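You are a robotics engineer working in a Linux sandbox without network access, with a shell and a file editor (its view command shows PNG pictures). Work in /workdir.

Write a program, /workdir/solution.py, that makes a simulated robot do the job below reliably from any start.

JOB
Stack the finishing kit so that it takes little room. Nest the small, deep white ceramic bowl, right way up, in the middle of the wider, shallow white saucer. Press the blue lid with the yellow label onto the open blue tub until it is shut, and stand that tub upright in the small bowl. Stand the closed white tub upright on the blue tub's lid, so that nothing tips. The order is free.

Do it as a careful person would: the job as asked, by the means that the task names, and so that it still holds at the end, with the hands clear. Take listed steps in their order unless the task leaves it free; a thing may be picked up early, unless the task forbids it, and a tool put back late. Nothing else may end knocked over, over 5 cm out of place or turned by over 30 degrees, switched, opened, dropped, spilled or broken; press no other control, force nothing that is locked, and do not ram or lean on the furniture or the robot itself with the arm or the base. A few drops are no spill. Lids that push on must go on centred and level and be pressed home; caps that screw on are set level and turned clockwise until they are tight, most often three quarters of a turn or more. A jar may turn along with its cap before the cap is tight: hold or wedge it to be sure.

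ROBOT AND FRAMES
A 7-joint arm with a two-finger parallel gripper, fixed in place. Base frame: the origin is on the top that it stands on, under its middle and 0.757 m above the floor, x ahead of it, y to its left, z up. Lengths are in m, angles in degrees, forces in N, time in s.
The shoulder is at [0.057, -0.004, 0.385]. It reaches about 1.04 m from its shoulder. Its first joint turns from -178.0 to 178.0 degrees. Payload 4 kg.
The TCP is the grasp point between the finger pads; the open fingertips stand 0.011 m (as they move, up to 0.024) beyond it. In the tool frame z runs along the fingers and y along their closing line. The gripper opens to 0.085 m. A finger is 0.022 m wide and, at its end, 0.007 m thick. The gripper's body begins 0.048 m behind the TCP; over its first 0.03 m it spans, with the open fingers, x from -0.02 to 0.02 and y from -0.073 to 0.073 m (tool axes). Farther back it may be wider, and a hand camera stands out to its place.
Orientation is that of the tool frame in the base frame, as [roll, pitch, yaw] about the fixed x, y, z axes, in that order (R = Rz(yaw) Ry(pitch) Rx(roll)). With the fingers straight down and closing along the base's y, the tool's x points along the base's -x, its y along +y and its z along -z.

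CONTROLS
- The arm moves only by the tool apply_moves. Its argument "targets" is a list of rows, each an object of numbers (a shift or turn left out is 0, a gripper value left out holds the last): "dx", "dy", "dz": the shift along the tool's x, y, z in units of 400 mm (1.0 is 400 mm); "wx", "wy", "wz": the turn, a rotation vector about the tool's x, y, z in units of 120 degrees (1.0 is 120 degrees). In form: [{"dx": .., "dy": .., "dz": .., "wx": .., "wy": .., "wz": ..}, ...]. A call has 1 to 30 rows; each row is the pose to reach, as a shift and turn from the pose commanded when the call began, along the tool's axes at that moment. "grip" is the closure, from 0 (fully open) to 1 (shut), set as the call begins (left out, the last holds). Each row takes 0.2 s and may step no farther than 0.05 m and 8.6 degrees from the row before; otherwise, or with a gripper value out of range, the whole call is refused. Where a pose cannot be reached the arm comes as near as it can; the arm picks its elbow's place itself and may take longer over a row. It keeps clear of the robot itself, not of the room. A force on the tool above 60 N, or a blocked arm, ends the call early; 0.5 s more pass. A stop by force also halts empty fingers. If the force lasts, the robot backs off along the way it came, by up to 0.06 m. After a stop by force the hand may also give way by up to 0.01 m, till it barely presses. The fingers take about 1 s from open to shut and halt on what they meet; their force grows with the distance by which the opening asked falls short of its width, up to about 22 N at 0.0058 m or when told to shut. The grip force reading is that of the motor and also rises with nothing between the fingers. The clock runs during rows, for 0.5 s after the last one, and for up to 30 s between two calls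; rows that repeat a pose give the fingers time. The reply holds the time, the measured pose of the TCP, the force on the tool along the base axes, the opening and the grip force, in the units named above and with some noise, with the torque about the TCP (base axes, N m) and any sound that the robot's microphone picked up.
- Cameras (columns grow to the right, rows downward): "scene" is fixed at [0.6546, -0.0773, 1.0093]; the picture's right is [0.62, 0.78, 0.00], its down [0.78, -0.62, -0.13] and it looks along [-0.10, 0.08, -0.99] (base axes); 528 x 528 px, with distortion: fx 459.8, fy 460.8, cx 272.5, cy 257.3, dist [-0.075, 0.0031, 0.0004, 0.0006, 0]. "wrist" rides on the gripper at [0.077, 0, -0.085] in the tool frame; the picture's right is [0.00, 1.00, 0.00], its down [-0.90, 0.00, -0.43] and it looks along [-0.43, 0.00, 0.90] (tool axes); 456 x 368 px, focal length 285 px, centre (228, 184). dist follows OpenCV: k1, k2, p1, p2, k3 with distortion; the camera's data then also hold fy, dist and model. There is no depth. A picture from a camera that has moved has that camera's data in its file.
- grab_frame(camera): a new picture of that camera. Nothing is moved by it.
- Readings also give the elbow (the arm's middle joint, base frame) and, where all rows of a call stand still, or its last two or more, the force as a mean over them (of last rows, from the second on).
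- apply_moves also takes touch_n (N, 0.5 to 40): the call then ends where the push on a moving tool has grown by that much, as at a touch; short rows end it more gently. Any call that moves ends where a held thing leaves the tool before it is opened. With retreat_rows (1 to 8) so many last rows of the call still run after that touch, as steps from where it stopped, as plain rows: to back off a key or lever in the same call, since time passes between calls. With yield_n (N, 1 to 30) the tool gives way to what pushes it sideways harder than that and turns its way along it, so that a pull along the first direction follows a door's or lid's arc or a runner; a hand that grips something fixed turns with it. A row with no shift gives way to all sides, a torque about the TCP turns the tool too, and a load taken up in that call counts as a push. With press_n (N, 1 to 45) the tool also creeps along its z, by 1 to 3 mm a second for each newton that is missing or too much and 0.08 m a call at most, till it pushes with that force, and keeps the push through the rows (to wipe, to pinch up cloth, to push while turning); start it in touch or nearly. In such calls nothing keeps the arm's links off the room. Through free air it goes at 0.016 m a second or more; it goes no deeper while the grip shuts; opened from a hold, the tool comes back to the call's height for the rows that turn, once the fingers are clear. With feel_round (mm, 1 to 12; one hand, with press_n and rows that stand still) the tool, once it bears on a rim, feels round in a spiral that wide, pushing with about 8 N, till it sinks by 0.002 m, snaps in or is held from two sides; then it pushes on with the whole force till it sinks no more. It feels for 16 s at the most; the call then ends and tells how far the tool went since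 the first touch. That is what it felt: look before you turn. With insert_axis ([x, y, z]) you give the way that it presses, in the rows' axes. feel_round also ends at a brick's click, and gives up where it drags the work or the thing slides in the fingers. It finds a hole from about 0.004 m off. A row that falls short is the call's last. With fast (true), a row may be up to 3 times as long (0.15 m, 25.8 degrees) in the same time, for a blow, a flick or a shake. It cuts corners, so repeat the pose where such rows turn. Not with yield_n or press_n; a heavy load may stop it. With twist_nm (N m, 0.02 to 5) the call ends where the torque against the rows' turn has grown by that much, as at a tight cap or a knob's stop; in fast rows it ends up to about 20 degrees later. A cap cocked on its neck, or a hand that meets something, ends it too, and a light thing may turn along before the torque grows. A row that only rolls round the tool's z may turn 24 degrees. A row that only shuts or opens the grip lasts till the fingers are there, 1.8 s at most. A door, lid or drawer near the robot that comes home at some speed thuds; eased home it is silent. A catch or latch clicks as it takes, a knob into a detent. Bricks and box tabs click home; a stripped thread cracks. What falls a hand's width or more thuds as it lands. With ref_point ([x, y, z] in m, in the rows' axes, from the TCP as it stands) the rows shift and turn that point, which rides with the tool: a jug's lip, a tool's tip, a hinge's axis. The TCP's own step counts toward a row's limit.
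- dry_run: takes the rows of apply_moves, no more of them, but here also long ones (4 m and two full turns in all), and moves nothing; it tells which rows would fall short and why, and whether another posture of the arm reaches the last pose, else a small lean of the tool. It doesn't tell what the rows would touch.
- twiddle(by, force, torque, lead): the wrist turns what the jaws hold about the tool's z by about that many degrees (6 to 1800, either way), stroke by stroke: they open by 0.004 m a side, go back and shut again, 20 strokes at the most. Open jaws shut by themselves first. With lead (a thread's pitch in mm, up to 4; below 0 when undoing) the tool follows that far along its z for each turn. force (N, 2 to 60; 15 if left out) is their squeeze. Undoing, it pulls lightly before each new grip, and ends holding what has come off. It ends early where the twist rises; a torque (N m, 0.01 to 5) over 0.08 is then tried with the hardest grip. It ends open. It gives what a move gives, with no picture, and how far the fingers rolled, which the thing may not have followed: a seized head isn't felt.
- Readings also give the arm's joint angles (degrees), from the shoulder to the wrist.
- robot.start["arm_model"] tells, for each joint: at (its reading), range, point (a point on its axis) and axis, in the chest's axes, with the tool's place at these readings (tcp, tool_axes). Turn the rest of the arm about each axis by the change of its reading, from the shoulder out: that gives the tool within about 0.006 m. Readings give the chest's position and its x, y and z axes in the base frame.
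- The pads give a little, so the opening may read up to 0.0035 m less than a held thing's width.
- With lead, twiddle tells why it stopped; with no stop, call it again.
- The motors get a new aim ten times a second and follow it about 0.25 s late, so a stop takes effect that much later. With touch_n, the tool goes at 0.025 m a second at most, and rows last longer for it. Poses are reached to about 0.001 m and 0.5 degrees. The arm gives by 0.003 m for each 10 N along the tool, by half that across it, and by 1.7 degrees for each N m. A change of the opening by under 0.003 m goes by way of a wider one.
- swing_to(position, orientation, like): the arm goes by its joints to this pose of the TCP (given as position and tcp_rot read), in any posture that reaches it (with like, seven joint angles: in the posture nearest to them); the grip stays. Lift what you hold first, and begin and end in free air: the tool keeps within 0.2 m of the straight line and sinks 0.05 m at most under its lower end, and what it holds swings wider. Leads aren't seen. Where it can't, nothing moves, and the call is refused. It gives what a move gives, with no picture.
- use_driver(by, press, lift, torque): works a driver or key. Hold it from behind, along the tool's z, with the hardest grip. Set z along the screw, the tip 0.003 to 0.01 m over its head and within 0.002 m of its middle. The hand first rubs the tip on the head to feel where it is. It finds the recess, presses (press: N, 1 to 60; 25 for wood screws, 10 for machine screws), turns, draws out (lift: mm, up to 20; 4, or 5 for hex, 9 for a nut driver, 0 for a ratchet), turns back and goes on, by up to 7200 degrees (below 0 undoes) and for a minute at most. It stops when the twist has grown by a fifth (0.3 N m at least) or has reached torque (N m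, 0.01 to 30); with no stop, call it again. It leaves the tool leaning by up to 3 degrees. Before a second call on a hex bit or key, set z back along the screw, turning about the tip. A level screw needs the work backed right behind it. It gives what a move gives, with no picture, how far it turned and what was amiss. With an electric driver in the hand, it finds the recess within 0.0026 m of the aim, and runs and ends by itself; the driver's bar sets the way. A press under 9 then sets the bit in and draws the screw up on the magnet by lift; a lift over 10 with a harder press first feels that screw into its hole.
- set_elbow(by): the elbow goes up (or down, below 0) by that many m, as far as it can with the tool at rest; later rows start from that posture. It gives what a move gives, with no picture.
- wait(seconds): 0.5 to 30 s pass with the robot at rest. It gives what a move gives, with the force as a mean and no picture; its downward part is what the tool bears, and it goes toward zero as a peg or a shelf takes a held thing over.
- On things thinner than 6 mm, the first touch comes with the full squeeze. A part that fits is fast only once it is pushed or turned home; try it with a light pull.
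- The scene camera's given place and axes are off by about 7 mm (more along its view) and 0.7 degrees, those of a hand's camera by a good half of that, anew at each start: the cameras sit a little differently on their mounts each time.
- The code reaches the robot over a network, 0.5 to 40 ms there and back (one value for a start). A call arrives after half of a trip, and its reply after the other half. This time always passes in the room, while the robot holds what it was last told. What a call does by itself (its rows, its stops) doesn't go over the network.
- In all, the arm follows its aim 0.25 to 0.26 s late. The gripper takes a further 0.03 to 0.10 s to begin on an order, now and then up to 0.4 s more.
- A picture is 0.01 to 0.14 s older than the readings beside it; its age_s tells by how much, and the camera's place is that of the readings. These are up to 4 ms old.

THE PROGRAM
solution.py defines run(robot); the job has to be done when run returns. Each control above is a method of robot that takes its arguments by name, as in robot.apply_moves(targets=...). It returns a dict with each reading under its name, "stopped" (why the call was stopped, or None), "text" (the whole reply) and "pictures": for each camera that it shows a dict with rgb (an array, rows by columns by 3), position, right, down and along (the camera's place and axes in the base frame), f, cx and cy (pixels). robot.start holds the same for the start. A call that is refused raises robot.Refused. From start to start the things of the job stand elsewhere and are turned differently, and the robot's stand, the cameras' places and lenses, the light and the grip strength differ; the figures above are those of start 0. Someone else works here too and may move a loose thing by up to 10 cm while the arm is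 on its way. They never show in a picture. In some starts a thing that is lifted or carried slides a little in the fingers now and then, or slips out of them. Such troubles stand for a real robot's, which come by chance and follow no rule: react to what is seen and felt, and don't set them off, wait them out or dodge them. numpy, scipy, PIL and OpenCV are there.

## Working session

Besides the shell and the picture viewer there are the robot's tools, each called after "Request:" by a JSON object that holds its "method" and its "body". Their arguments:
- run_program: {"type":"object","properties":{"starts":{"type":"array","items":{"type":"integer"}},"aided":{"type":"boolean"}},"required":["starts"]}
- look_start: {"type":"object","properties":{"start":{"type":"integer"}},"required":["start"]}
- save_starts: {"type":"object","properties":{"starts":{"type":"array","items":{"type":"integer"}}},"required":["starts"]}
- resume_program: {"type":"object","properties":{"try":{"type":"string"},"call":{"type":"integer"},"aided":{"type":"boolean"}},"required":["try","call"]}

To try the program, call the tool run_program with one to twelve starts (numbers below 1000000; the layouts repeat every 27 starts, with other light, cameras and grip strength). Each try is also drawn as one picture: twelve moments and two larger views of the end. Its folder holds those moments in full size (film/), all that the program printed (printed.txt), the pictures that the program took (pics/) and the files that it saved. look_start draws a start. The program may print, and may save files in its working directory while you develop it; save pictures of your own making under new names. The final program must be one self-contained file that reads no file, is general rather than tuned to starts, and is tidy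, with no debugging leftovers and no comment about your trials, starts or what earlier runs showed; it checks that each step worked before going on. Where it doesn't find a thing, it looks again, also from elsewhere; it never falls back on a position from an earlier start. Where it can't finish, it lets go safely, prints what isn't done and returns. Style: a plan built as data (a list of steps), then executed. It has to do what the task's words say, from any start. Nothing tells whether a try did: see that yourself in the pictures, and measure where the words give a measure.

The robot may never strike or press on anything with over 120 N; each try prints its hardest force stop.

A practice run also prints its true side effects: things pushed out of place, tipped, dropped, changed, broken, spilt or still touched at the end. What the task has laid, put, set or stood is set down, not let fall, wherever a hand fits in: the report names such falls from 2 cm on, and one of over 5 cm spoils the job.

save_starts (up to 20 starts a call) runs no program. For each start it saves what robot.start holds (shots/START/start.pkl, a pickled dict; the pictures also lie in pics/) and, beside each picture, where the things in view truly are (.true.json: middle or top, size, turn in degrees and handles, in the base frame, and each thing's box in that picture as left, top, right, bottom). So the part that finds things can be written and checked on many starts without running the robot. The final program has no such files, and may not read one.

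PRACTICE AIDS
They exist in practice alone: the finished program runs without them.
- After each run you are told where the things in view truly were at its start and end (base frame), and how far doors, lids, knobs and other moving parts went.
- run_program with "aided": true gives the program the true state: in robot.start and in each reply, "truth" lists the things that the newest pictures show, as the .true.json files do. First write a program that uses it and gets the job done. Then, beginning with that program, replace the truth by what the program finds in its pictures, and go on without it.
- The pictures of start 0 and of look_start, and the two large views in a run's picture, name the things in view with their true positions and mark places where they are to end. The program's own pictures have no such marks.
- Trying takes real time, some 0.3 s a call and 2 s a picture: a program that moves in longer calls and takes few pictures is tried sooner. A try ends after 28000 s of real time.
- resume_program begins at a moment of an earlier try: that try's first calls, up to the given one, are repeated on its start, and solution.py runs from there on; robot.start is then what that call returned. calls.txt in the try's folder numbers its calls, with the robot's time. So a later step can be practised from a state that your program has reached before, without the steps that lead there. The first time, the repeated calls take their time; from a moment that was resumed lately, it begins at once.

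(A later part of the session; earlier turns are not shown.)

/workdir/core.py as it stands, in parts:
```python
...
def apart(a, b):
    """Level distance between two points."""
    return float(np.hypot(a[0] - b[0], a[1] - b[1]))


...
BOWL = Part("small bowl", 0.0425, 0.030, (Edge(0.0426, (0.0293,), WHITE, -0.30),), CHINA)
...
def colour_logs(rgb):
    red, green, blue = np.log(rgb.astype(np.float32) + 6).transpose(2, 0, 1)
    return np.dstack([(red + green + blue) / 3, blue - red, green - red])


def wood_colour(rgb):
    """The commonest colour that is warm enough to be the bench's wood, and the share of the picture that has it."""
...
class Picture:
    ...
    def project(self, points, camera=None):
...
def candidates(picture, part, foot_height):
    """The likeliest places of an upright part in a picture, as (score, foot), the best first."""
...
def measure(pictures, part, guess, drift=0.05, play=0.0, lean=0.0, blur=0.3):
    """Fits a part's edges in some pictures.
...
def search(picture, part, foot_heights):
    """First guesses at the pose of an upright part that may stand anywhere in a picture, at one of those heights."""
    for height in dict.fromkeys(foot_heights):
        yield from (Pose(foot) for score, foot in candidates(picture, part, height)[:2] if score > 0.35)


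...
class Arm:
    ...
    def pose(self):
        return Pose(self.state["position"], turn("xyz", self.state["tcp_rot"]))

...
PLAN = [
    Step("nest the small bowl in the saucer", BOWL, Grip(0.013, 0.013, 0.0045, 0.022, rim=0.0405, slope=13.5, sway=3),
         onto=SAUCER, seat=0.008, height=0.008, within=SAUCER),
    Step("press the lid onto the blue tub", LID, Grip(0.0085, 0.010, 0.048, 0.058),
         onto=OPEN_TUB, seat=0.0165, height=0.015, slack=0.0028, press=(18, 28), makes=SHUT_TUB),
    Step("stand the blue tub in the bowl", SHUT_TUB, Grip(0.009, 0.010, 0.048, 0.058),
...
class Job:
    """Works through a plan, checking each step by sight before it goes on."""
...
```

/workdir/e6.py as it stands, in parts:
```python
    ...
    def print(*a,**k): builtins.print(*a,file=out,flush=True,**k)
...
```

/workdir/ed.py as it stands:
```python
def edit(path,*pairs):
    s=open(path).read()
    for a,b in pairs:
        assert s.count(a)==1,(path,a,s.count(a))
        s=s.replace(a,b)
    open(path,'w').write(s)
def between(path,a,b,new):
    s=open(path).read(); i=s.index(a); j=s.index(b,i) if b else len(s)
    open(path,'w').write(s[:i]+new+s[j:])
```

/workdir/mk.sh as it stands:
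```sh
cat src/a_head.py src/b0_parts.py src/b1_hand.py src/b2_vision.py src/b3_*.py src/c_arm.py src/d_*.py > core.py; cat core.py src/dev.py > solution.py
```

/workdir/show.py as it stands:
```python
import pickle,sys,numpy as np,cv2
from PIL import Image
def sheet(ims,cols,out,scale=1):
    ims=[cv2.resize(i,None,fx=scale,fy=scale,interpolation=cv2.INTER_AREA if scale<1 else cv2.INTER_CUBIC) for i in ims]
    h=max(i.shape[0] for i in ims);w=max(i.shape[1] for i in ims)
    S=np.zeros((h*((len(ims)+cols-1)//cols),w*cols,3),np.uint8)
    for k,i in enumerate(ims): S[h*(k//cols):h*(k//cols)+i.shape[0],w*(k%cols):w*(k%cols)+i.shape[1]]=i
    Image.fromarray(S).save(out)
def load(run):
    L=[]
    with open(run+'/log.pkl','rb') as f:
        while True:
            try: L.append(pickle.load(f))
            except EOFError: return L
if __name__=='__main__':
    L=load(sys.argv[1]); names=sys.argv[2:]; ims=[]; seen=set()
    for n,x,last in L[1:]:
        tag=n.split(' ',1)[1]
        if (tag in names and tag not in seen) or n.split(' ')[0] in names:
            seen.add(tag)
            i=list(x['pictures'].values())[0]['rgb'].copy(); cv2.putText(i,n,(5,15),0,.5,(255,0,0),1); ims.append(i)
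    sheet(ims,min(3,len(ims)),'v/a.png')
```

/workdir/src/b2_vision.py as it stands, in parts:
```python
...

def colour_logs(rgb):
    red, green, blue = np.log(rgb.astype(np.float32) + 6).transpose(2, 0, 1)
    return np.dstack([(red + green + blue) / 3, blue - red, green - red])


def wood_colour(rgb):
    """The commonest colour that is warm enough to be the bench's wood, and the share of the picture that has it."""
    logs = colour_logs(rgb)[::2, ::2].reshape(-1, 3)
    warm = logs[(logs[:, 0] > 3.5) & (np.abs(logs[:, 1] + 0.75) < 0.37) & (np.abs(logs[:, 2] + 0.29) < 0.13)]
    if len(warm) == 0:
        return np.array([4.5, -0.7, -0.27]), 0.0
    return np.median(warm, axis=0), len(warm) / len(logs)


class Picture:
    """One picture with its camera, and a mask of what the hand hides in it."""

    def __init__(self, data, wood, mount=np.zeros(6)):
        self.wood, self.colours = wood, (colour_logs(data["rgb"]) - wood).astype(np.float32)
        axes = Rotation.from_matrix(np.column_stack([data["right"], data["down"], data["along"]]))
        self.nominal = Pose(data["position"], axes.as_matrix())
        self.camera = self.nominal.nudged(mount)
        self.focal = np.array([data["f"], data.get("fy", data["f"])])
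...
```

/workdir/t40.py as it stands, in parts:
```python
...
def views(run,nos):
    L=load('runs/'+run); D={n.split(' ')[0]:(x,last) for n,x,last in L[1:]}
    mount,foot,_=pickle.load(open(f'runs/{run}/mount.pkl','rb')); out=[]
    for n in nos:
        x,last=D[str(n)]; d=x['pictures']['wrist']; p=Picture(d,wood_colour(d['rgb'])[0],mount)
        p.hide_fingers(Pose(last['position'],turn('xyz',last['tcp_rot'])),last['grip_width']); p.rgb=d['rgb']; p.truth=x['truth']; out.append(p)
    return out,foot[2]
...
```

```bash
cd /workdir && grep -E "recognise small bowl|PRINT" runs/032_start288/out.txt | sed -n 1,34p | cut -c1-150; grep -n "^178 " runs/032_start288/trace.txt | cut -c1-500; sed -n '/^139 /,/^160 /p' runs/032_start288/trace.txt | cut -c1-170
```

```text
   # 35 locate recognise small bowl [736.8, 721.7, 0.5] tilt 1.2 err [-0.9, -0.3, 0.5] tt 0 [(1.0, 1.0)]
   # 41 locate recognise small bowl [736.5, 720.7, 0.8] tilt 1.4 err [-1.1, -1.1, 0.8] tt 0 [(1.0, 1.0), (1.0, 1.0)]
   # 85 locate recognise small bowl [515.5, 580.8, 8.3] tilt 0.7 err [-0.4, -0.1, 0.3] tt 0 [(1.0, 1.0)]
   # 145 locate recognise small bowl NONE [(0.97, 1.0), (0.23, 0.47), (0.23, 0.5)]
   # 145 locate recognise small bowl NONE [(0.3, 0.46), (0.31, 0.49), (0.26, 0.54), (0.16, 0.61), (0.31, 0.62), (0.26, 0.51), (0.34, 0.49), (0.27, 0.5
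   # 151 locate recognise small bowl NONE []
   # 151 locate recognise small bowl NONE []
   # 164 locate recognise small bowl NONE [(0.22, 1.0), (0.22, 1.0)]
   # 164 locate recognise small bowl NONE [(0.28, 1.0), (0.33, 1.0), (0.26, 1.0), (0.29, 1.0), (0.25, 1.0), (0.26, 1.0), (0.28, 1.0), (0.33, 1.0), (0.
   # 173 locate recognise small bowl NONE [(0.43, 0.78), (0.38, 0.44), (0.43, 0.78), (0.38, 0.44)]
   # 173 locate recognise small bowl NONE [(0.34, 0.81), (0.39, 0.79), (0.43, 0.81), (0.32, 0.79), (0.43, 0.74), (0.43, 0.78), (0.34, 0.46), (0.32, 0.
   # 178 PRINT Trying again: a move ended early (out of reach).
   # 179 PRINT Trying again: a move ended early (out of reach).
   # 180 PRINT Trying again: a move ended early (out of reach).
   # 197 locate recognise small bowl NONE [(0.97, 1.0), (0.21, 0.46), (0.29, 1.0), (0.26, 0.47)]
   # 197 locate recognise small bowl NONE [(0.38, 0.47), (0.29, 0.47), (0.17, 0.5), (0.25, 0.56), (0.33, 0.54), (0.24, 0.49), (0.25, 0.82), (0.22, 0.8
   # 203 locate recognise small bowl [515.5, 581.2, 8.2] tilt 0.2 err [-0.5, 0.3, 0.2] tt 0 [(1.0, 1.0)]
   # 209 locate recognise small bowl NONE [(1.0, 1.0), (0.21, 0.44), (0.25, 0.46)]
   # 209 locate recognise small bowl NONE [(0.26, 0.49), (0.33, 0.46), (0.28, 0.5), (0.26, 0.53), (0.35, 0.51), (0.21, 0.47), (0.38, 0.47), (0.34, 0.4
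   # 222 locate recognise small bowl [515.5, 581.2, 6.2] tilt 0.4 err [-0.5, 0.3, -1.8] tt 0 [(1.0, 1.0)]
   # 228 locate recognise small bowl NONE [(1.0, 1.0), (0.24, 0.44), (0.31, 0.44)]
   # 228 locate recognise small bowl NONE [(0.31, 0.46), (0.26, 0.47), (0.23, 0.49), (0.29, 0.57), (0.33, 0.5), (0.24, 0.47), (0.33, 0.47), (0.36, 0.5
   # 234 locate recognise small bowl NONE [(0.35, 0.76), (0.42, 0.56), (0.35, 0.76), (0.42, 0.56)]
   # 234 locate recognise small bowl NONE [(0.35, 0.75), (0.37, 0.76), (0.41, 0.78), (0.35, 0.75), (0.31, 0.72), (0.38, 0.76), (0.24, 0.5), (0.31, 0.5
   # 239 PRINT Trying again: a move ended early (out of reach).
   # 240 PRINT Trying again: a move ended early (out of reach).
   # 241 PRINT Trying again: a move ended early (out of reach).
   # 242 PRINT Trying again: a move ended early (out of reach).
   # 243 PRINT Trying again: a move ended early (out of reach).
   # 244 PRINT Trying again: a move ended early (out of reach).
   # 262 locate recognise small bowl NONE [(0.97, 1.0), (0.21, 0.44), (0.27, 0.47)]
   # 262 locate recognise small bowl NONE [(0.4, 0.47), (0.31, 0.49), (0.24, 0.53), (0.3, 0.56), (0.24, 0.51), (0.25, 0.49), (0.33, 0.49), (0.3, 0.49)
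   # 268 locate recognise small bowl NONE [(0.15, 1.0), (0.22, 1.0)]
   # 268 locate recognise small bowl NONE [(0.24, 1.0), (0.28, 1.0), (0.29, 1.0), (0.31, 1.0), (0.32, 1.0), (0.28, 1.0), (0.21, 1.0), (0.25, 1.0), (0.
239:178 apply t298.5 [-0.129, 0.3886, 0.3131] F [0.7, 0.2, 0.1] w 0.0852  q [55, 17, -65, 128, 48, 14, -22] elb [0.14, 0.09, 0.79] ["out of reach, approached as far as the arm can: row 2 (row 2: the arm would meet the robot's body; short by 0."]
139 pic wrist survey shut blue tub
   # 139 locate recognise shut blue tub [404.5, 730.6, -0.0] tilt 1.1 err [-0.3, -0.8, -0.0] tt 0 [(0.97, 1.0), (0.97, 1.0)]
   # 139 DONE? stand the blue tub in the bowl False
140 apply t226.5 [0.474, 0.569, 0.2214] F [0.8, -0.7, 0.6] w 0.0852  q [61, 49, 13, 70, -14, 41, 7] elb [0.22, 0.28, 0.66] 
141 pic wrist survey small bowl
142 apply t228.3 [0.4764, 0.542, 0.2195] F [0.4, 0.4, 0.0] w 0.0852  q [59, 46, 12, 75, -14, 38, 9] elb [0.22, 0.26, 0.67] 
143 pic wrist survey small bowl
144 apply t230.0 [0.5143, 0.5378, 0.2216] F [1.0, -0.3, -0.4] w 0.0852  q [55, 48, 11, 70, -15, 40, 12] elb [0.25, 0.26, 0.66] 
145 pic wrist survey small bowl
   # 145 locate recognise small bowl NONE [(0.97, 1.0), (0.23, 0.47), (0.23, 0.5)]
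   # 145 locate recognise small bowl NONE [(0.3, 0.46), (0.31, 0.49), (0.26, 0.54), (0.16, 0.61), (0.31, 0.62), (0.26, 0.51), (0.34, 0.49), (0.27, 0.51), (0.28, 0.67), (0
146 apply t239.3 [0.4751, 0.5735, 0.3495] F [-0.6, -0.1, -0.1] w 0.0852  q [61, 43, 16, 57, -12, 59, 4] elb [0.2, 0.25, 0.69] 
147 pic wrist survey small bowl
148 apply t241.0 [0.4752, 0.5434, 0.3515] F [-0.4, -0.4, -0.5] w 0.0852  q [60, 39, 15, 64, -12, 56, 7] elb [0.2, 0.23, 0.71] 
149 pic wrist survey small bowl
150 apply t242.8 [0.5149, 0.5377, 0.3489] F [-0.5, 0.6, -0.1] w 0.0852  q [55, 42, 14, 58, -13, 59, 9] elb [0.22, 0.23, 0.7] 
151 pic wrist survey small bowl
   # 151 locate recognise small bowl NONE []
   # 151 locate recognise small bowl NONE []
152 apply t245.7 [0.5153, 0.5365, 0.3798] F [0.7, 0.5, 0.7] w 0.0852  q [55, 41, 14, 54, -13, 63, 9] elb [0.22, 0.23, 0.7] 
153 swing t250.2 [0.5556, -0.071, 0.3797] F [0.4, -0.3, -0.6] w 0.0852  q [-27, 9, -21, 113, 9, 23, -8] elb [0.12, -0.03, 0.8] 
154 pic scene spots small bowl
155 apply t252.6 [0.5484, 0.0029, 0.3736] F [-0.1, -0.6, 0.2] w 0.0852  q [-18, 8, -22, 114, 15, 24, -15] elb [0.12, -0.02, 0.8] 
156 apply t254.4 [0.522, 0.1898, 0.3667] F [-0.2, 0.9, 0.1] w 0.0852  q [1, 13, -29, 108, 26, 33, -30] elb [0.16, -0.01, 0.79] 
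157 apply t256.8 [0.4933, 0.4022, 0.3544] F [-0.5, -0.2, -0.2] w 0.0852  q [22, 29, -34, 88, 32, 46, -32] elb [0.25, 0.07, 0.75] 
158 apply t258.6 [0.4756, 0.5407, 0.3427] F [-0.8, -0.1, -0.7] w 0.0852  q [36, 43, -36, 64, 33, 59, -22] elb [0.3, 0.17, 0.69] 
159 apply t260.1 [0.4725, 0.5594, 0.3425] F [0.2, 0.2, -0.5] w 0.0852  q [37, 46, -36, 60, 33, 60, -20] elb [0.3, 0.18, 0.68] 
160 pic wrist survey small bowl
```

```bash
cd /workdir && cat > t46.py <<'E'
from t40 import *
run='032_start288'
ims=[]
for nos in ((81,83,85),(141,143,145),(147,149,151),(199,201,203)):
    V,level=views(run,nos); p=V[0]; print(nos,'wood',p.wood.round(2))
    for v in V:
        print('   ',[(round(s,2),(f*1000).round().tolist()) for s,f in candidates(v,BOWL,.008)])
    for g in search(p,BOWL,(.008,level)):
        m=measure(V,BOWL,g,play=.004,lean=1.5); print('      fit',(m.pose.p*1000).round(1),round(m.pose.tilt,1),round(m.support,2))
    c=p.project(np.array([.516,.581,.037])).astype(int)
    ims+=[p.rgb,cv2.resize(p.rgb[c[1]-70:c[1]+70,c[0]-70:c[0]+70],(368,368),interpolation=cv2.INTER_CUBIC)]
sheet(ims,4,'v/a.png',.8)
E
grep "pic wrist survey" runs/032_start288/trace.txt | sed -n 13,20p | cut -c1-40 | tr '\n' ';'; OMP_NUM_THREADS=1 python3 t46.py
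```

```text
43 pic wrist survey saucer;45 pic wrist survey saucer;47 pic wrist survey saucer;49 pic wrist survey saucer;51 pic wrist survey saucer;53 pic wrist survey saucer;81 pic wrist survey small bowl;83 pic wrist survey small bowl;(81, 83, 85) wood [ 4.09 -0.58 -0.18]
    [(0.62, [514.0, 581.0, 8.0]), (0.56, [449.0, 791.0, 8.0]), (0.3, [329.0, 519.0, 8.0])]
    [(0.73, [515.0, 580.0, 8.0]), (0.56, [449.0, 787.0, 8.0]), (0.29, [298.0, 536.0, 8.0])]
    [(0.66, [516.0, 582.0, 8.0]), (0.65, [452.0, 787.0, 8.0]), (0.3, [642.0, 423.0, 8.0])]
      fit [515.5 580.8   8.4] 0.7 1.0
      fit [444.3 796.1   3.8] 0.4 0.24
      fit [515.5 580.8   7.7] 0.7 1.0
      fit [443.3 799.5  -4.6] 1.2 0.26
(141, 143, 145) wood [ 3.97 -0.65 -0.19]
    [(0.53, [449.0, 792.0, 8.0]), (0.43, [526.0, 573.0, 8.0]), (0.34, [408.0, 705.0, 8.0])]
    [(0.54, [449.0, 789.0, 8.0]), (0.37, [515.0, 581.0, 8.0]), (0.37, [409.0, 703.0, 8.0])]
    [(0.8, [516.0, 582.0, 8.0]), (0.66, [453.0, 787.0, 8.0]), (0.44, [387.0, 727.0, 8.0])]
      fit [444.3 797.2   2.6] 0.4 0.23
      fit [526.7 572.6   1.5] 0.4 0.25
      fit [443.9 799.1  -2.7] 0.8 0.23
      fit [527.6 572.9  -1.6] 0.3 0.28
(147, 149, 151) wood [ 3.78 -0.81 -0.17]
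    [(0.33, [397.0, 707.0, 8.0]), (0.29, [422.0, 748.0, 8.0]), (0.24, [455.0, 787.0, 8.0])]
    [(0.41, [516.0, 583.0, 8.0]), (0.38, [448.0, 794.0, 8.0]), (0.34, [394.0, 710.0, 8.0])]
    [(0.41, [529.0, 575.0, 8.0]), (0.4, [457.0, 803.0, 8.0]), (0.32, [415.0, 745.0, 8.0])]
(199, 201, 203) wood [ 4.18 -0.6  -0.21]
    [(0.56, [528.0, 581.0, 8.0]), (0.35, [455.0, 806.0, 8.0]), (0.3, [416.0, 746.0, 8.0])]
    [(0.35, [281.0, 730.0, 8.0]), (0.34, [324.0, 763.0, 8.0]), (0.25, [463.0, 815.0, 8.0])]
    [(0.42, [514.0, 581.0, 8.0]), (0.38, [456.0, 804.0, 8.0]), (0.32, [410.0, 705.0, 8.0])]
      fit [528.8 580.3   5.5] 0.3 0.33
      fit [515.5 581.2   6.1] 0.2 1.0
      fit [445.7 799.3  -4.8] 2.7 0.19
```

View /workdir/v/a.png

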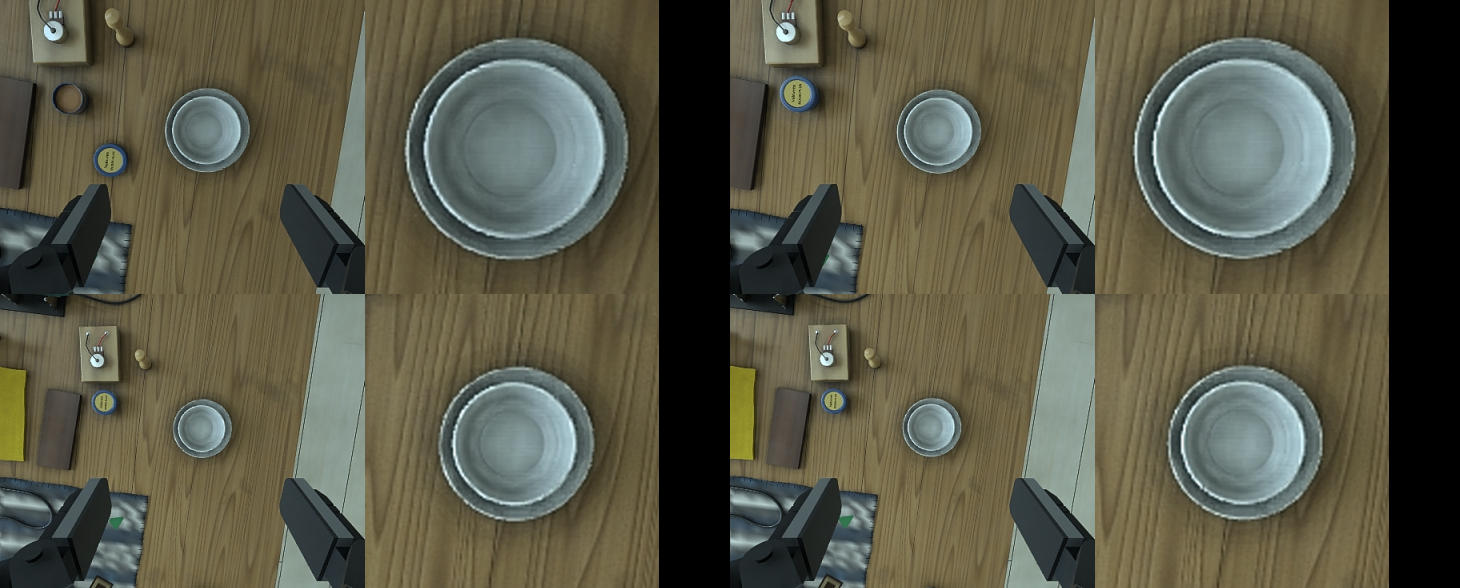

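```bash
cd /workdir && ls runs/031_start288/pics | head -8; ls runs/031_start288/pics | wc -l; ls shots | wc -l; ls shots/0 shots/0/pics; ls runs | wc -l; cat runs/031_start288/pics/$(ls runs/031_start288/pics | grep json | sed -n 3p) | head -c 600
```

```text
000_scene.json
000_scene.png
000_wrist.json
000_wrist.png
007_wrist.json
007_wrist.png
009_wrist.json
009_wrist.png
268
100
shots/0:
pics
start.pkl

shots/0/pics:
000_scene.json
000_scene.png
000_scene.true.json
000_wrist.json
000_wrist.png
000_wrist.true.json
138
{"position": [0.3694, 0.6331, 0.4282], "right": [0.8827, -0.4699, -0.0019], "down": [-0.4682, -0.88, 0.08], "along": [-0.0392, -0.0698, -0.9968], "f": 285.1, "cx": 228.0, "cy": 184.0, "age_s": 0.094}
```

```bash
cd /workdir && cat > t47.py <<'E'
import glob,numpy as np,cv2,pickle
from PIL import Image
from core import *
def modes(rgb):
    logs=colour_logs(rgb)[::2,::2].reshape(-1,3); logs=logs[logs[:,0]>3.3]
    u=logs[:,1]-logs[:,2]; v=logs[:,2]
    H,eu,ev=np.histogram2d(u,v,[np.arange(-1.2,.6,.02),np.arange(-.7,.5,.01)])
    H=ndimage.uniform_filter(ndimage.gaussian_filter(H,1.5),7)*49/(rgb.shape[0]*rgb.shape[1]/4)
    P=np.argwhere((H==ndimage.maximum_filter(H,9))&(H>.04))
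    return [(eu[i]+.01,ev[j]+.005,H[i,j]) for i,j in P]
D=[];seen=set()
for r in sorted(glob.glob('runs/*')):
    s=r.split('start')[-1]; W=sorted(glob.glob(r+'/pics/*_wrist.png'))
    if s in seen or len(W)<3: continue
    seen.add(s)
    for kind,f in (('wrist',W[1]),('scene',r+'/pics/000_scene.png')):
        rgb=np.array(Image.open(f).convert('RGB')); D.append((s,kind,modes(rgb),wood_colour(rgb)))
for d in sorted(glob.glob('shots/*')):
    s=d.split('/')[1]
    if s in seen: continue
    rgb=np.array(Image.open(d+'/pics/000_scene.png').convert('RGB')); D.append((s,'scene',modes(rgb),wood_colour(rgb)))
pickle.dump(D,open('woods.pkl','wb'))
im=np.full((700,1300,3),255,np.uint8)
px=lambda u,v,k:(int((u+1.2)/1.8*650)+650*k,int((v+.7)/1.2*700))
for k in (0,1):
    pts=[px(b-g,g,k) for b,g in ((-1.12,-.42),(-.38,-.42),(-.38,-.16),(-1.12,-.16))]; cv2.polylines(im,[np.array(pts)],True,(0,160,0))
    for t in np.arange(-1,.5,.2): cv2.putText(im,'%.1f'%t,(px(t,0,k)[0]-10,695),0,.4,(0,0,0)); cv2.putText(im,'%.1f'%t,(650*k,px(0,t,k)[1]),0,.4,(0,0,0))
for s,kind,M,w in D:
    k=kind=='scene'
    for u,v,h in M: cv2.circle(im,px(u,v,k),int(1+12*h),(255,0,0) if (u,v,h)==min(M,key=lambda m:m[0]+m[1]+9*(m[2]<.1)) else (0,0,255),1)
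    if s=='288': [cv2.putText(im,s,px(u,v,k),0,.5,(0,0,0)) for u,v,h in M]
Image.fromarray(im).save('v/a.png'); print(len(D))
E
OMP_NUM_THREADS=1 python3 t47.py
```

```text
282
```

View /workdir/v/a.png

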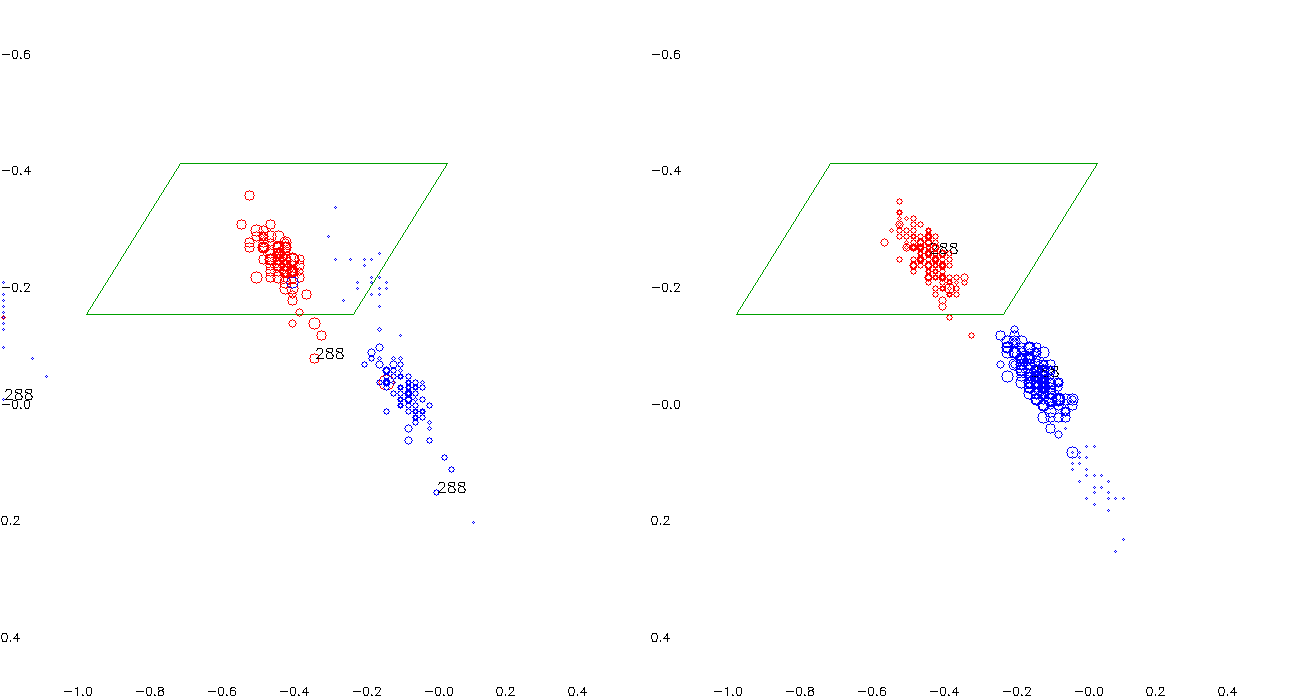

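```bash
cd /workdir && cat > e8.py <<'E'
from ed import *
s=open('src/b2_vision.py').read()
a=s.index('def wood_colour'); b=s.index('class Picture')
s=s[:a]+'''def wood_colour(rgb):
    """The colour of the bench's wood under the camera's colour cast, and the share of the picture that has it."""
    logs = colour_logs(rgb)[::2, ::2].reshape(-1, 3)
    hues, hue = np.column_stack([logs[:, 1] - logs[:, 2], logs[:, 2]]), np.array(WOOD)
    for latitude in (0.17, 0.14, 0.11, 0.09, 0.09):
        alike = (logs[:, 0] > 3.3) & (np.linalg.norm(hues - hue, axis=1) < latitude) & (hues[:, 0] < PALEST_WOOD)
        if not alike.any():
            return np.array([4.5, sum(WOOD), WOOD[1]]), 0.0
        hue = np.median(hues[alike], axis=0)
    return np.median(logs[alike], axis=0), alike.mean()


'''+s[b:]
s=s.replace('''def colour_logs(rgb):''','''WOOD = (-0.45, -0.25)  # the hue of the bench's top without a colour cast
PALEST_WOOD = -0.28  # anything with more blue over green than this is the floor


def colour_logs(rgb):''')
open('src/b2_vision.py','w').write(s)
E
python3 e8.py && sh mk.sh && cat > t48.py <<'E'
import glob,numpy as np,pickle,core,final_v1
from PIL import Image
D={(s,k):M for s,k,M,w in pickle.load(open('woods.pkl','rb'))}
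def uv(w): return np.array([w[1]-w[2],w[2]])
def case(a):
    s,k,files=a; M=[m for m in D[s,k] if -.8<m[0]<-.3]
    if not M: return None
    t=np.array(max(M,key=lambda m:m[2])[:2]); out=[]
    R=[np.array(Image.open(f).convert('RGB')) for f in files]
    for mod in (final_v1,core):
        W=[mod.wood_colour(r) for r in R]; best=[max(W[:i+1],key=lambda w:w[1])[0] for i in range(len(W))]
        E=np.array([uv(b)-t for b in best]); out.append(E[np.argmax(np.abs(E/[.14,.06]).max(1))])
    return s,k,t,out
J={}
for d in sorted(glob.glob('shots/*')): J[d.split('/')[1],'scene']=[d+'/pics/000_scene.png']
for r in sorted(glob.glob('runs/*'))[::-1]:
    s=r.split('start')[-1]; W=sorted(glob.glob(r+'/pics/*_wrist.png'))
    if len(W)>=3: J[s,'wrist']=W[1:4]+W[4::5]; J[s,'scene']=sorted(glob.glob(r+'/pics/*_scene.png'))
if __name__=='__main__':
    from multiprocessing import Pool
    R=[r for r in Pool(2).map(case,[(s,k,f) for (s,k),f in J.items() if (s,k) in D]) if r]
    np.set_printoptions(precision=3,suppress=True)
    for k in ('wrist','scene'):
        for i,n in enumerate(('old','new')):
            E=np.array([r[3][i] for r in R if r[1]==k]); print(k,n,len(E),'median',np.median(E,0),'std',E.std(0),'max',np.abs(E).max(0))
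    for r in sorted(R,key=lambda r:-np.abs(r[3][1]/[.14,.06]).max())[:6]: print(r)
    for r in sorted(R,key=lambda r:-np.abs(r[3][0]/[.14,.06]).max())[:6]: print(r)
E
OMP_NUM_THREADS=1 OPENBLAS_NUM_THREADS=1 python3 t48.py
```

```text
wrist old 103 median [-0.     0.002] std [0.022 0.016] max [0.169 0.118]
wrist new 103 median [-0.008 -0.001] std [0.011 0.007] max [0.026 0.018]
scene old 178 median [0.003 0.002] std [0.007 0.008] max [0.022 0.09 ]
scene new 178 median [-0.001  0.   ] std [0.006 0.003] max [0.013 0.007]
('182', 'wrist', array([-0.47 , -0.255]), [array([0.001, 0.019]), array([0.   , 0.018])])
('233', 'wrist', array([-0.39 , -0.185]), [array([-0.007,  0.004]), array([0.011, 0.016])])
('12', 'wrist', array([-0.51 , -0.275]), [array([0.018, 0.004]), array([0.012, 0.013])])
('223', 'wrist', array([-0.41 , -0.205]), [array([-0.012, -0.012]), array([-0.014, -0.013])])
('80', 'wrist', array([-0.47 , -0.275]), [array([-0.017, -0.013]), array([-0.018, -0.013])])
('134', 'wrist', array([-0.45 , -0.255]), [array([-0.019, -0.011]), array([-0.021, -0.012])])
('288', 'wrist', array([-0.33 , -0.085]), [array([-0.169, -0.118]), array([-0.012, -0.009])])
('87', 'scene', array([-0.31 , -0.125]), [array([-0.012, -0.09 ]), array([-0.001,  0.002])])
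('283', 'wrist', array([-0.31 , -0.125]), [array([-0.07 , -0.083]), array([-0.004,  0.011])])
('22', 'wrist', array([-0.39 , -0.145]), [array([-0.015, -0.031]), array([ 0.001, -0.008])])
('113', 'wrist', array([-0.33 , -0.145]), [array([-0.024, -0.026]), array([-0.009, -0.006])])
('9', 'wrist', array([-0.47 , -0.275]), [array([ 0.048, -0.002]), array([ 0.002, -0.009])])
```

```bash
cd /workdir && python3 - <<'E'
from show import *
L=load('runs/032_start288')
for n,x,last in L:
    if 'body' in last.get('text',''): print(n,last['text'][:700]); break
E
grep -h "robot's body" runs/*/trace.txt | cut -c1-140 | awk 'NR%3==1' | head -12; grep -l "robot's body" runs/*/trace.txt; grep -B3 -A3 "PRINT" runs/032_start283/out.txt | cut -c1-200; grep -B6 "bowl is not where" runs/0[12]*/out.txt | cut -c1-200 | tail -24
```

```text
178 apply t298.5 [-0.129, 0.3886, 0.3131] F [0.7, 0.2, 0.1] w 0.0852  q [55, 17, -65, 128, 48, 14, -22] elb [0.14, 0.09, 0.79] ["out of reac
239 apply t409.0 [-0.1322, 0.3912, 0.3126] F [0.3, 0.6, 0.1] w 0.0852  q [56, 18, -65, 128, 49, 14, -23] elb [0.14, 0.1, 0.79] ["out of reac
242 apply t411.9 [-0.1323, 0.3902, 0.3173] F [-0.7, 0.6, -0.7] w 0.0852  q [54, 18, -67, 128, 48, 15, -22] elb [0.14, 0.1, 0.79] ["out of re
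295 apply t503.5 [-0.1324, 0.3891, 0.3174] F [0.8, 0.2, -0.2] w 0.0852  q [54, 17, -67, 128, 48, 15, -23] elb [0.14, 0.09, 0.79] ["out of re
298 apply t506.8 [-0.1304, 0.389, 0.3347] F [0.4, -0.2, -0.4] w 0.0852  q [46, 19, -77, 126, 46, 20, -21] elb [0.16, 0.09, 0.79] ["out of re
460 apply t782.6 [-0.1293, 0.3889, 0.318] F [-0.6, -0.5, 0.4] w 0.0852  q [53, 17, -68, 128, 47, 16, -21] elb [0.14, 0.09, 0.79] ["out of re
523 apply t887.9 [-0.1329, 0.39, 0.329] F [0.2, -0.7, -0.1] w 0.0852  q [49, 18, -74, 126, 47, 19, -21] elb [0.15, 0.09, 0.78] ["out of reac
584 apply t992.5 [-0.1343, 0.3902, 0.3185] F [0.7, 1.3, -0.5] w 0.0852  q [54, 18, -67, 127, 48, 15, -23] elb [0.14, 0.1, 0.79] ["out of rea
runs/032_start288/trace.txt
   # 61 GRIP small bowl lean 24 swing 10 [[0.07, 6.47], [0.04, 3.87]]
   # 66 relook find_again small bowl [912.3, -52.6, -0.2] tilt 0.0 err [-0.7, 0.4, -0.2] tt 0 [(1.0, 1.0), (1.0, 0.86)]
   # 68 relook find_again small bowl NONE [(0.16, 0.79)]
   # 68 PRINT Trying again: the small bowl is not where it was.
   # 77 locate recognise small bowl [865.9, -8.1, -0.4] tilt 1.2 err [-0.8, -0.0, -0.4] tt 0 [(1.0, 1.0)]
   # 83 locate recognise small bowl [866.4, -8.0, 0.6] tilt 0.1 err [-0.5, -0.0, 0.6] tt 0 [(1.0, 1.0), (1.0, 1.0)]
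   # 83 DONE? nest the small bowl in the saucer False
--
runs/018_start115/out.txt-   # 45 DONE? nest the small bowl in the saucer False
runs/018_start115/out.txt-   # 51 locate recognise saucer [897.7, 260.0, -2.5] tilt 0.6 err [0.7, -0.1, 0.5] tt 0 [(1.0, 1.0), (0.89, 1.0), (0.89, 1.0), (0.07, 0.56)]
runs/018_start115/out.txt-   # 51 locate recognise saucer [895.7, 260.5, -2.4] tilt 7.9 err [0.3, -0.0, 0.5] tt 0 [(0.94, 1.0)]
runs/018_start115/out.txt-   # 51 GRIP small bowl lean 27 swing 10 [[0.07, 49.4], [0.07, 27.3]]
runs/018_start115/out.txt-   # 54 relook find_again small bowl [732.9, 552.7, -3.0] tilt 0.0 err [0.9, -0.3, 0.0] tt 0 [(1.0, 0.83)]
runs/018_start115/out.txt-   # 56 relook find_again small bowl [774.0, 604.0, -3.0] tilt 0.0 err [1.0, -0.0, 0.0] tt 0 [(0.16, 0.78), (1.0, 1.0)]
runs/018_start115/out.txt:   # 56 PRINT Trying again: the small bowl is not where it was.
--
runs/018_start142/out.txt-   # 43 locate recognise small bowl [730.8, 554.3, -2.8] tilt 0.4 err [-1.2, 1.2, 0.2] tt 0 [(1.0, 1.0)]
runs/018_start142/out.txt-   # 43 DONE? nest the small bowl in the saucer False
runs/018_start142/out.txt-   # 49 locate recognise saucer [894.8, 261.2, -2.5] tilt 2.4 err [-1.7, 1.2, 0.5] tt 0 [(1.0, 1.0), (0.93, 1.0)]
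runs/018_start142/out.txt-   # 49 GRIP small bowl lean 27 swing -10 [[0.07, 29.56], [0.07, 7.36]]
runs/018_start142/out.txt-   # 52 relook find_again small bowl [731.1, 554.2, -3.1] tilt 0.0 err [-0.9, 1.2, -0.1] tt 0 [(0.89, 1.0), (1.0, 0.86)]
runs/018_start142/out.txt-   # 54 relook find_again small bowl [796.3, 527.0, -3.1] tilt 0.0 err [-0.7, 1.0, -0.1] tt 0 [(0.09, 0.78), (1.0, 0.92)]
runs/018_start142/out.txt:   # 54 PRINT Trying again: the small bowl is not where it was.
--
runs/024_start71/out.txt-   # 56 DONE? nest the small bowl in the saucer False
runs/024_start71/out.txt-   # 62 locate recognise saucer [674.5, -18.0, 1.1] tilt 0.6 err [0.6, 0.0, 1.1] tt 0 [(1.0, 1.0), (1.0, 1.0)]
runs/024_start71/out.txt-   # 69 locate recognise saucer [674.3, -18.4, 1.0] tilt 0.4 err [0.4, -0.3, 1.0] tt 0 [(1.0, 1.0), (1.0, 1.0)]
runs/024_start71/out.txt-   # 69 GRIP small bowl lean 15 swing 10 [[0.07, 7.39], [0.04, -1.72]]
runs/024_start71/out.txt-   # 74 relook find_again small bowl [862.4, -36.5, -0.1] tilt 0.0 err [0.4, -0.5, -0.1] tt 0 [(1.0, 1.0), (1.0, 0.88)]
runs/024_start71/out.txt-   # 76 relook find_again small bowl NONE [(0.12, 0.79)]
runs/024_start71/out.txt:   # 76 PRINT Trying again: the small bowl is not where it was.
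```

View /workdir/runs/032_start288/film.png

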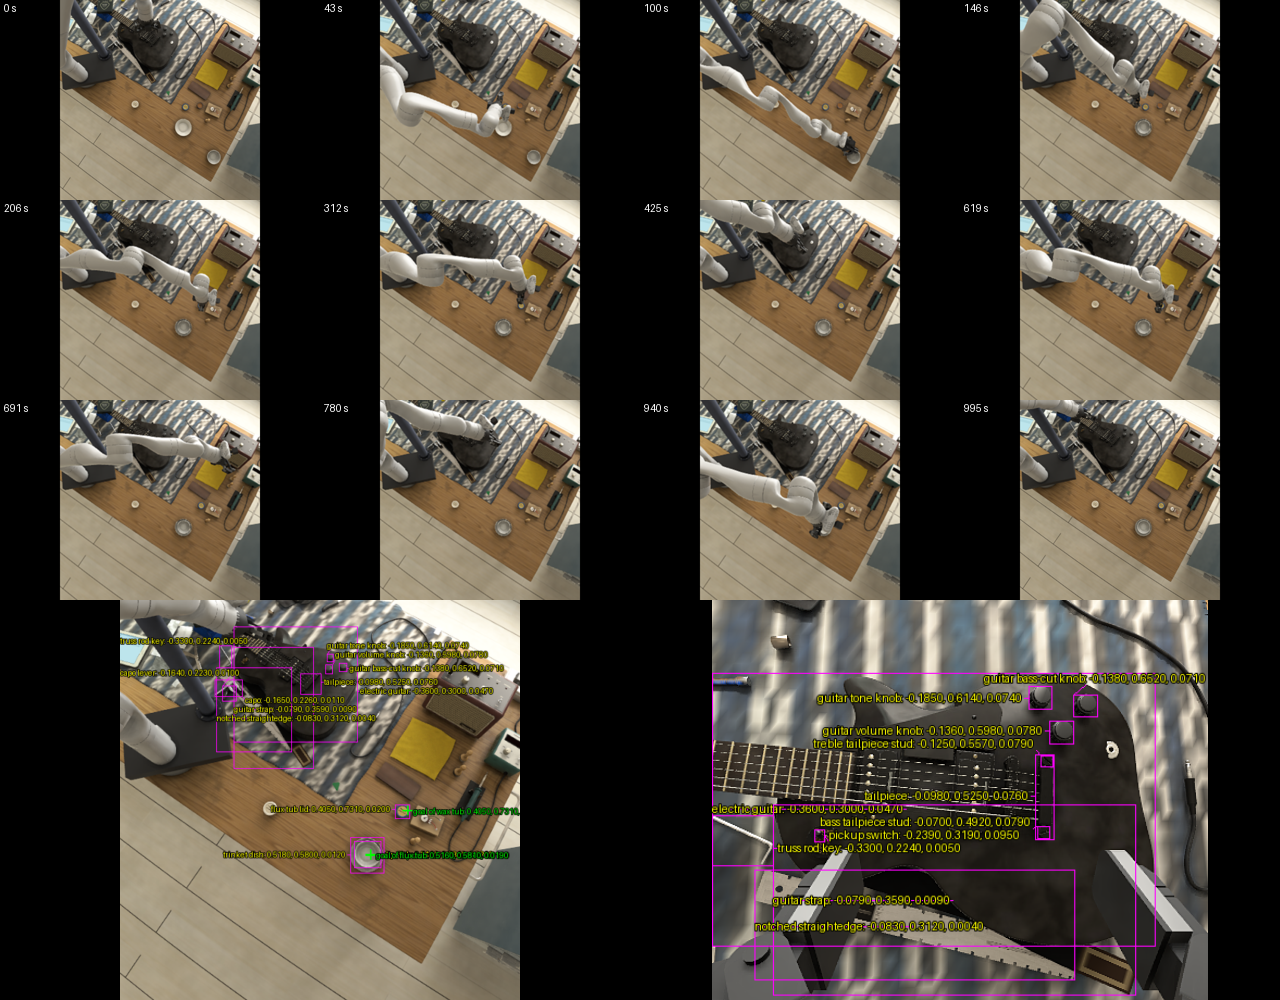

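```bash
cd /workdir && cat > t49.py <<'E'
import pickle,json,glob,numpy as np
from core import *
out=[]
for s in range(27):
    st=pickle.load(open(f'shots/{s}/start.pkl','rb'))
    class R: start=st
    j=Job(R,PLAN); T={}
    for f in glob.glob(f'shots/{s}/pics/*.true.json'):
        for t in json.load(open(f)): T[t['name']]=t
    P=[np.array(t['centre']) for n,t in T.items() if 'dish' in n or 'tub' in n]
    out.append('%d: %.2f b%.0f..%.0f'%(s,max(apart(p,j.lookout.work_area) for p in P),min(map(j.arm.bearing,P)),max(map(j.arm.bearing,P))))
print('; '.join(out))
E
OMP_NUM_THREADS=1 python3 t49.py; cat ed.py; ls runs/*/log.pkl | wc -l; du -sh runs; df -h . | tail -1
```

```text
def edit(path,*pairs):
    s=open(path).read()
    for a,b in pairs:
        assert s.count(a)==1,(path,a,s.count(a))
        s=s.replace(a,b)
    open(path,'w').write(s)
def between(path,a,b,new):
    s=open(path).read(); i=s.index(a); j=s.index(b,i) if b else len(s)
    open(path,'w').write(s[:i]+new+s[j:])
94
6.5G	runs
/dev/vda        252G  8.2G   74G  10% /Traceback (most recent call last):
  File "/workdir/t49.py", line 9, in <module>
    for t in json.load(open(f)): T[t['name']]=t
                                   ~^^^^^^^^
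TypeError: string indices must be integers, not 'str'
```

```bash
cd /workdir && sed -i "s/for t in json.load(open(f)): T/for t in json.load(open(f))['things']: T/" t49.py && OMP_NUM_THREADS=1 python3 t49.py
```

```text
0: 0.31 b-8..18; 1: 0.38 b12..52; 2: 0.37 b6..42; 3: 0.31 b-12..16; 4: 0.42 b-9..20; 5: 0.48 b-4..16; 6: 0.44 b-5..19; 7: 0.37 b6..53; 8: 0.34 b6..55; 9: 0.30 b-8..16; 10: 0.41 b-6..20; 11: 0.45 b-4..23; 12: 0.43 b-1..14; 13: 0.36 b-4..20; 14: 0.34 b0..17; 15: 0.27 b-24..-1; 16: 0.42 b-7..22; 17: 0.30 b-3..17; 18: 0.42 b47..65; 19: 0.22 b-7..18; 20: 0.44 b-6..20; 21: 0.35 b-8..13; 22: 0.26 b-9..13; 23: 0.26 b21..38; 24: 0.33 b-4..15; 25: 0.36 b-1..20; 26: 0.36 b6..56
```

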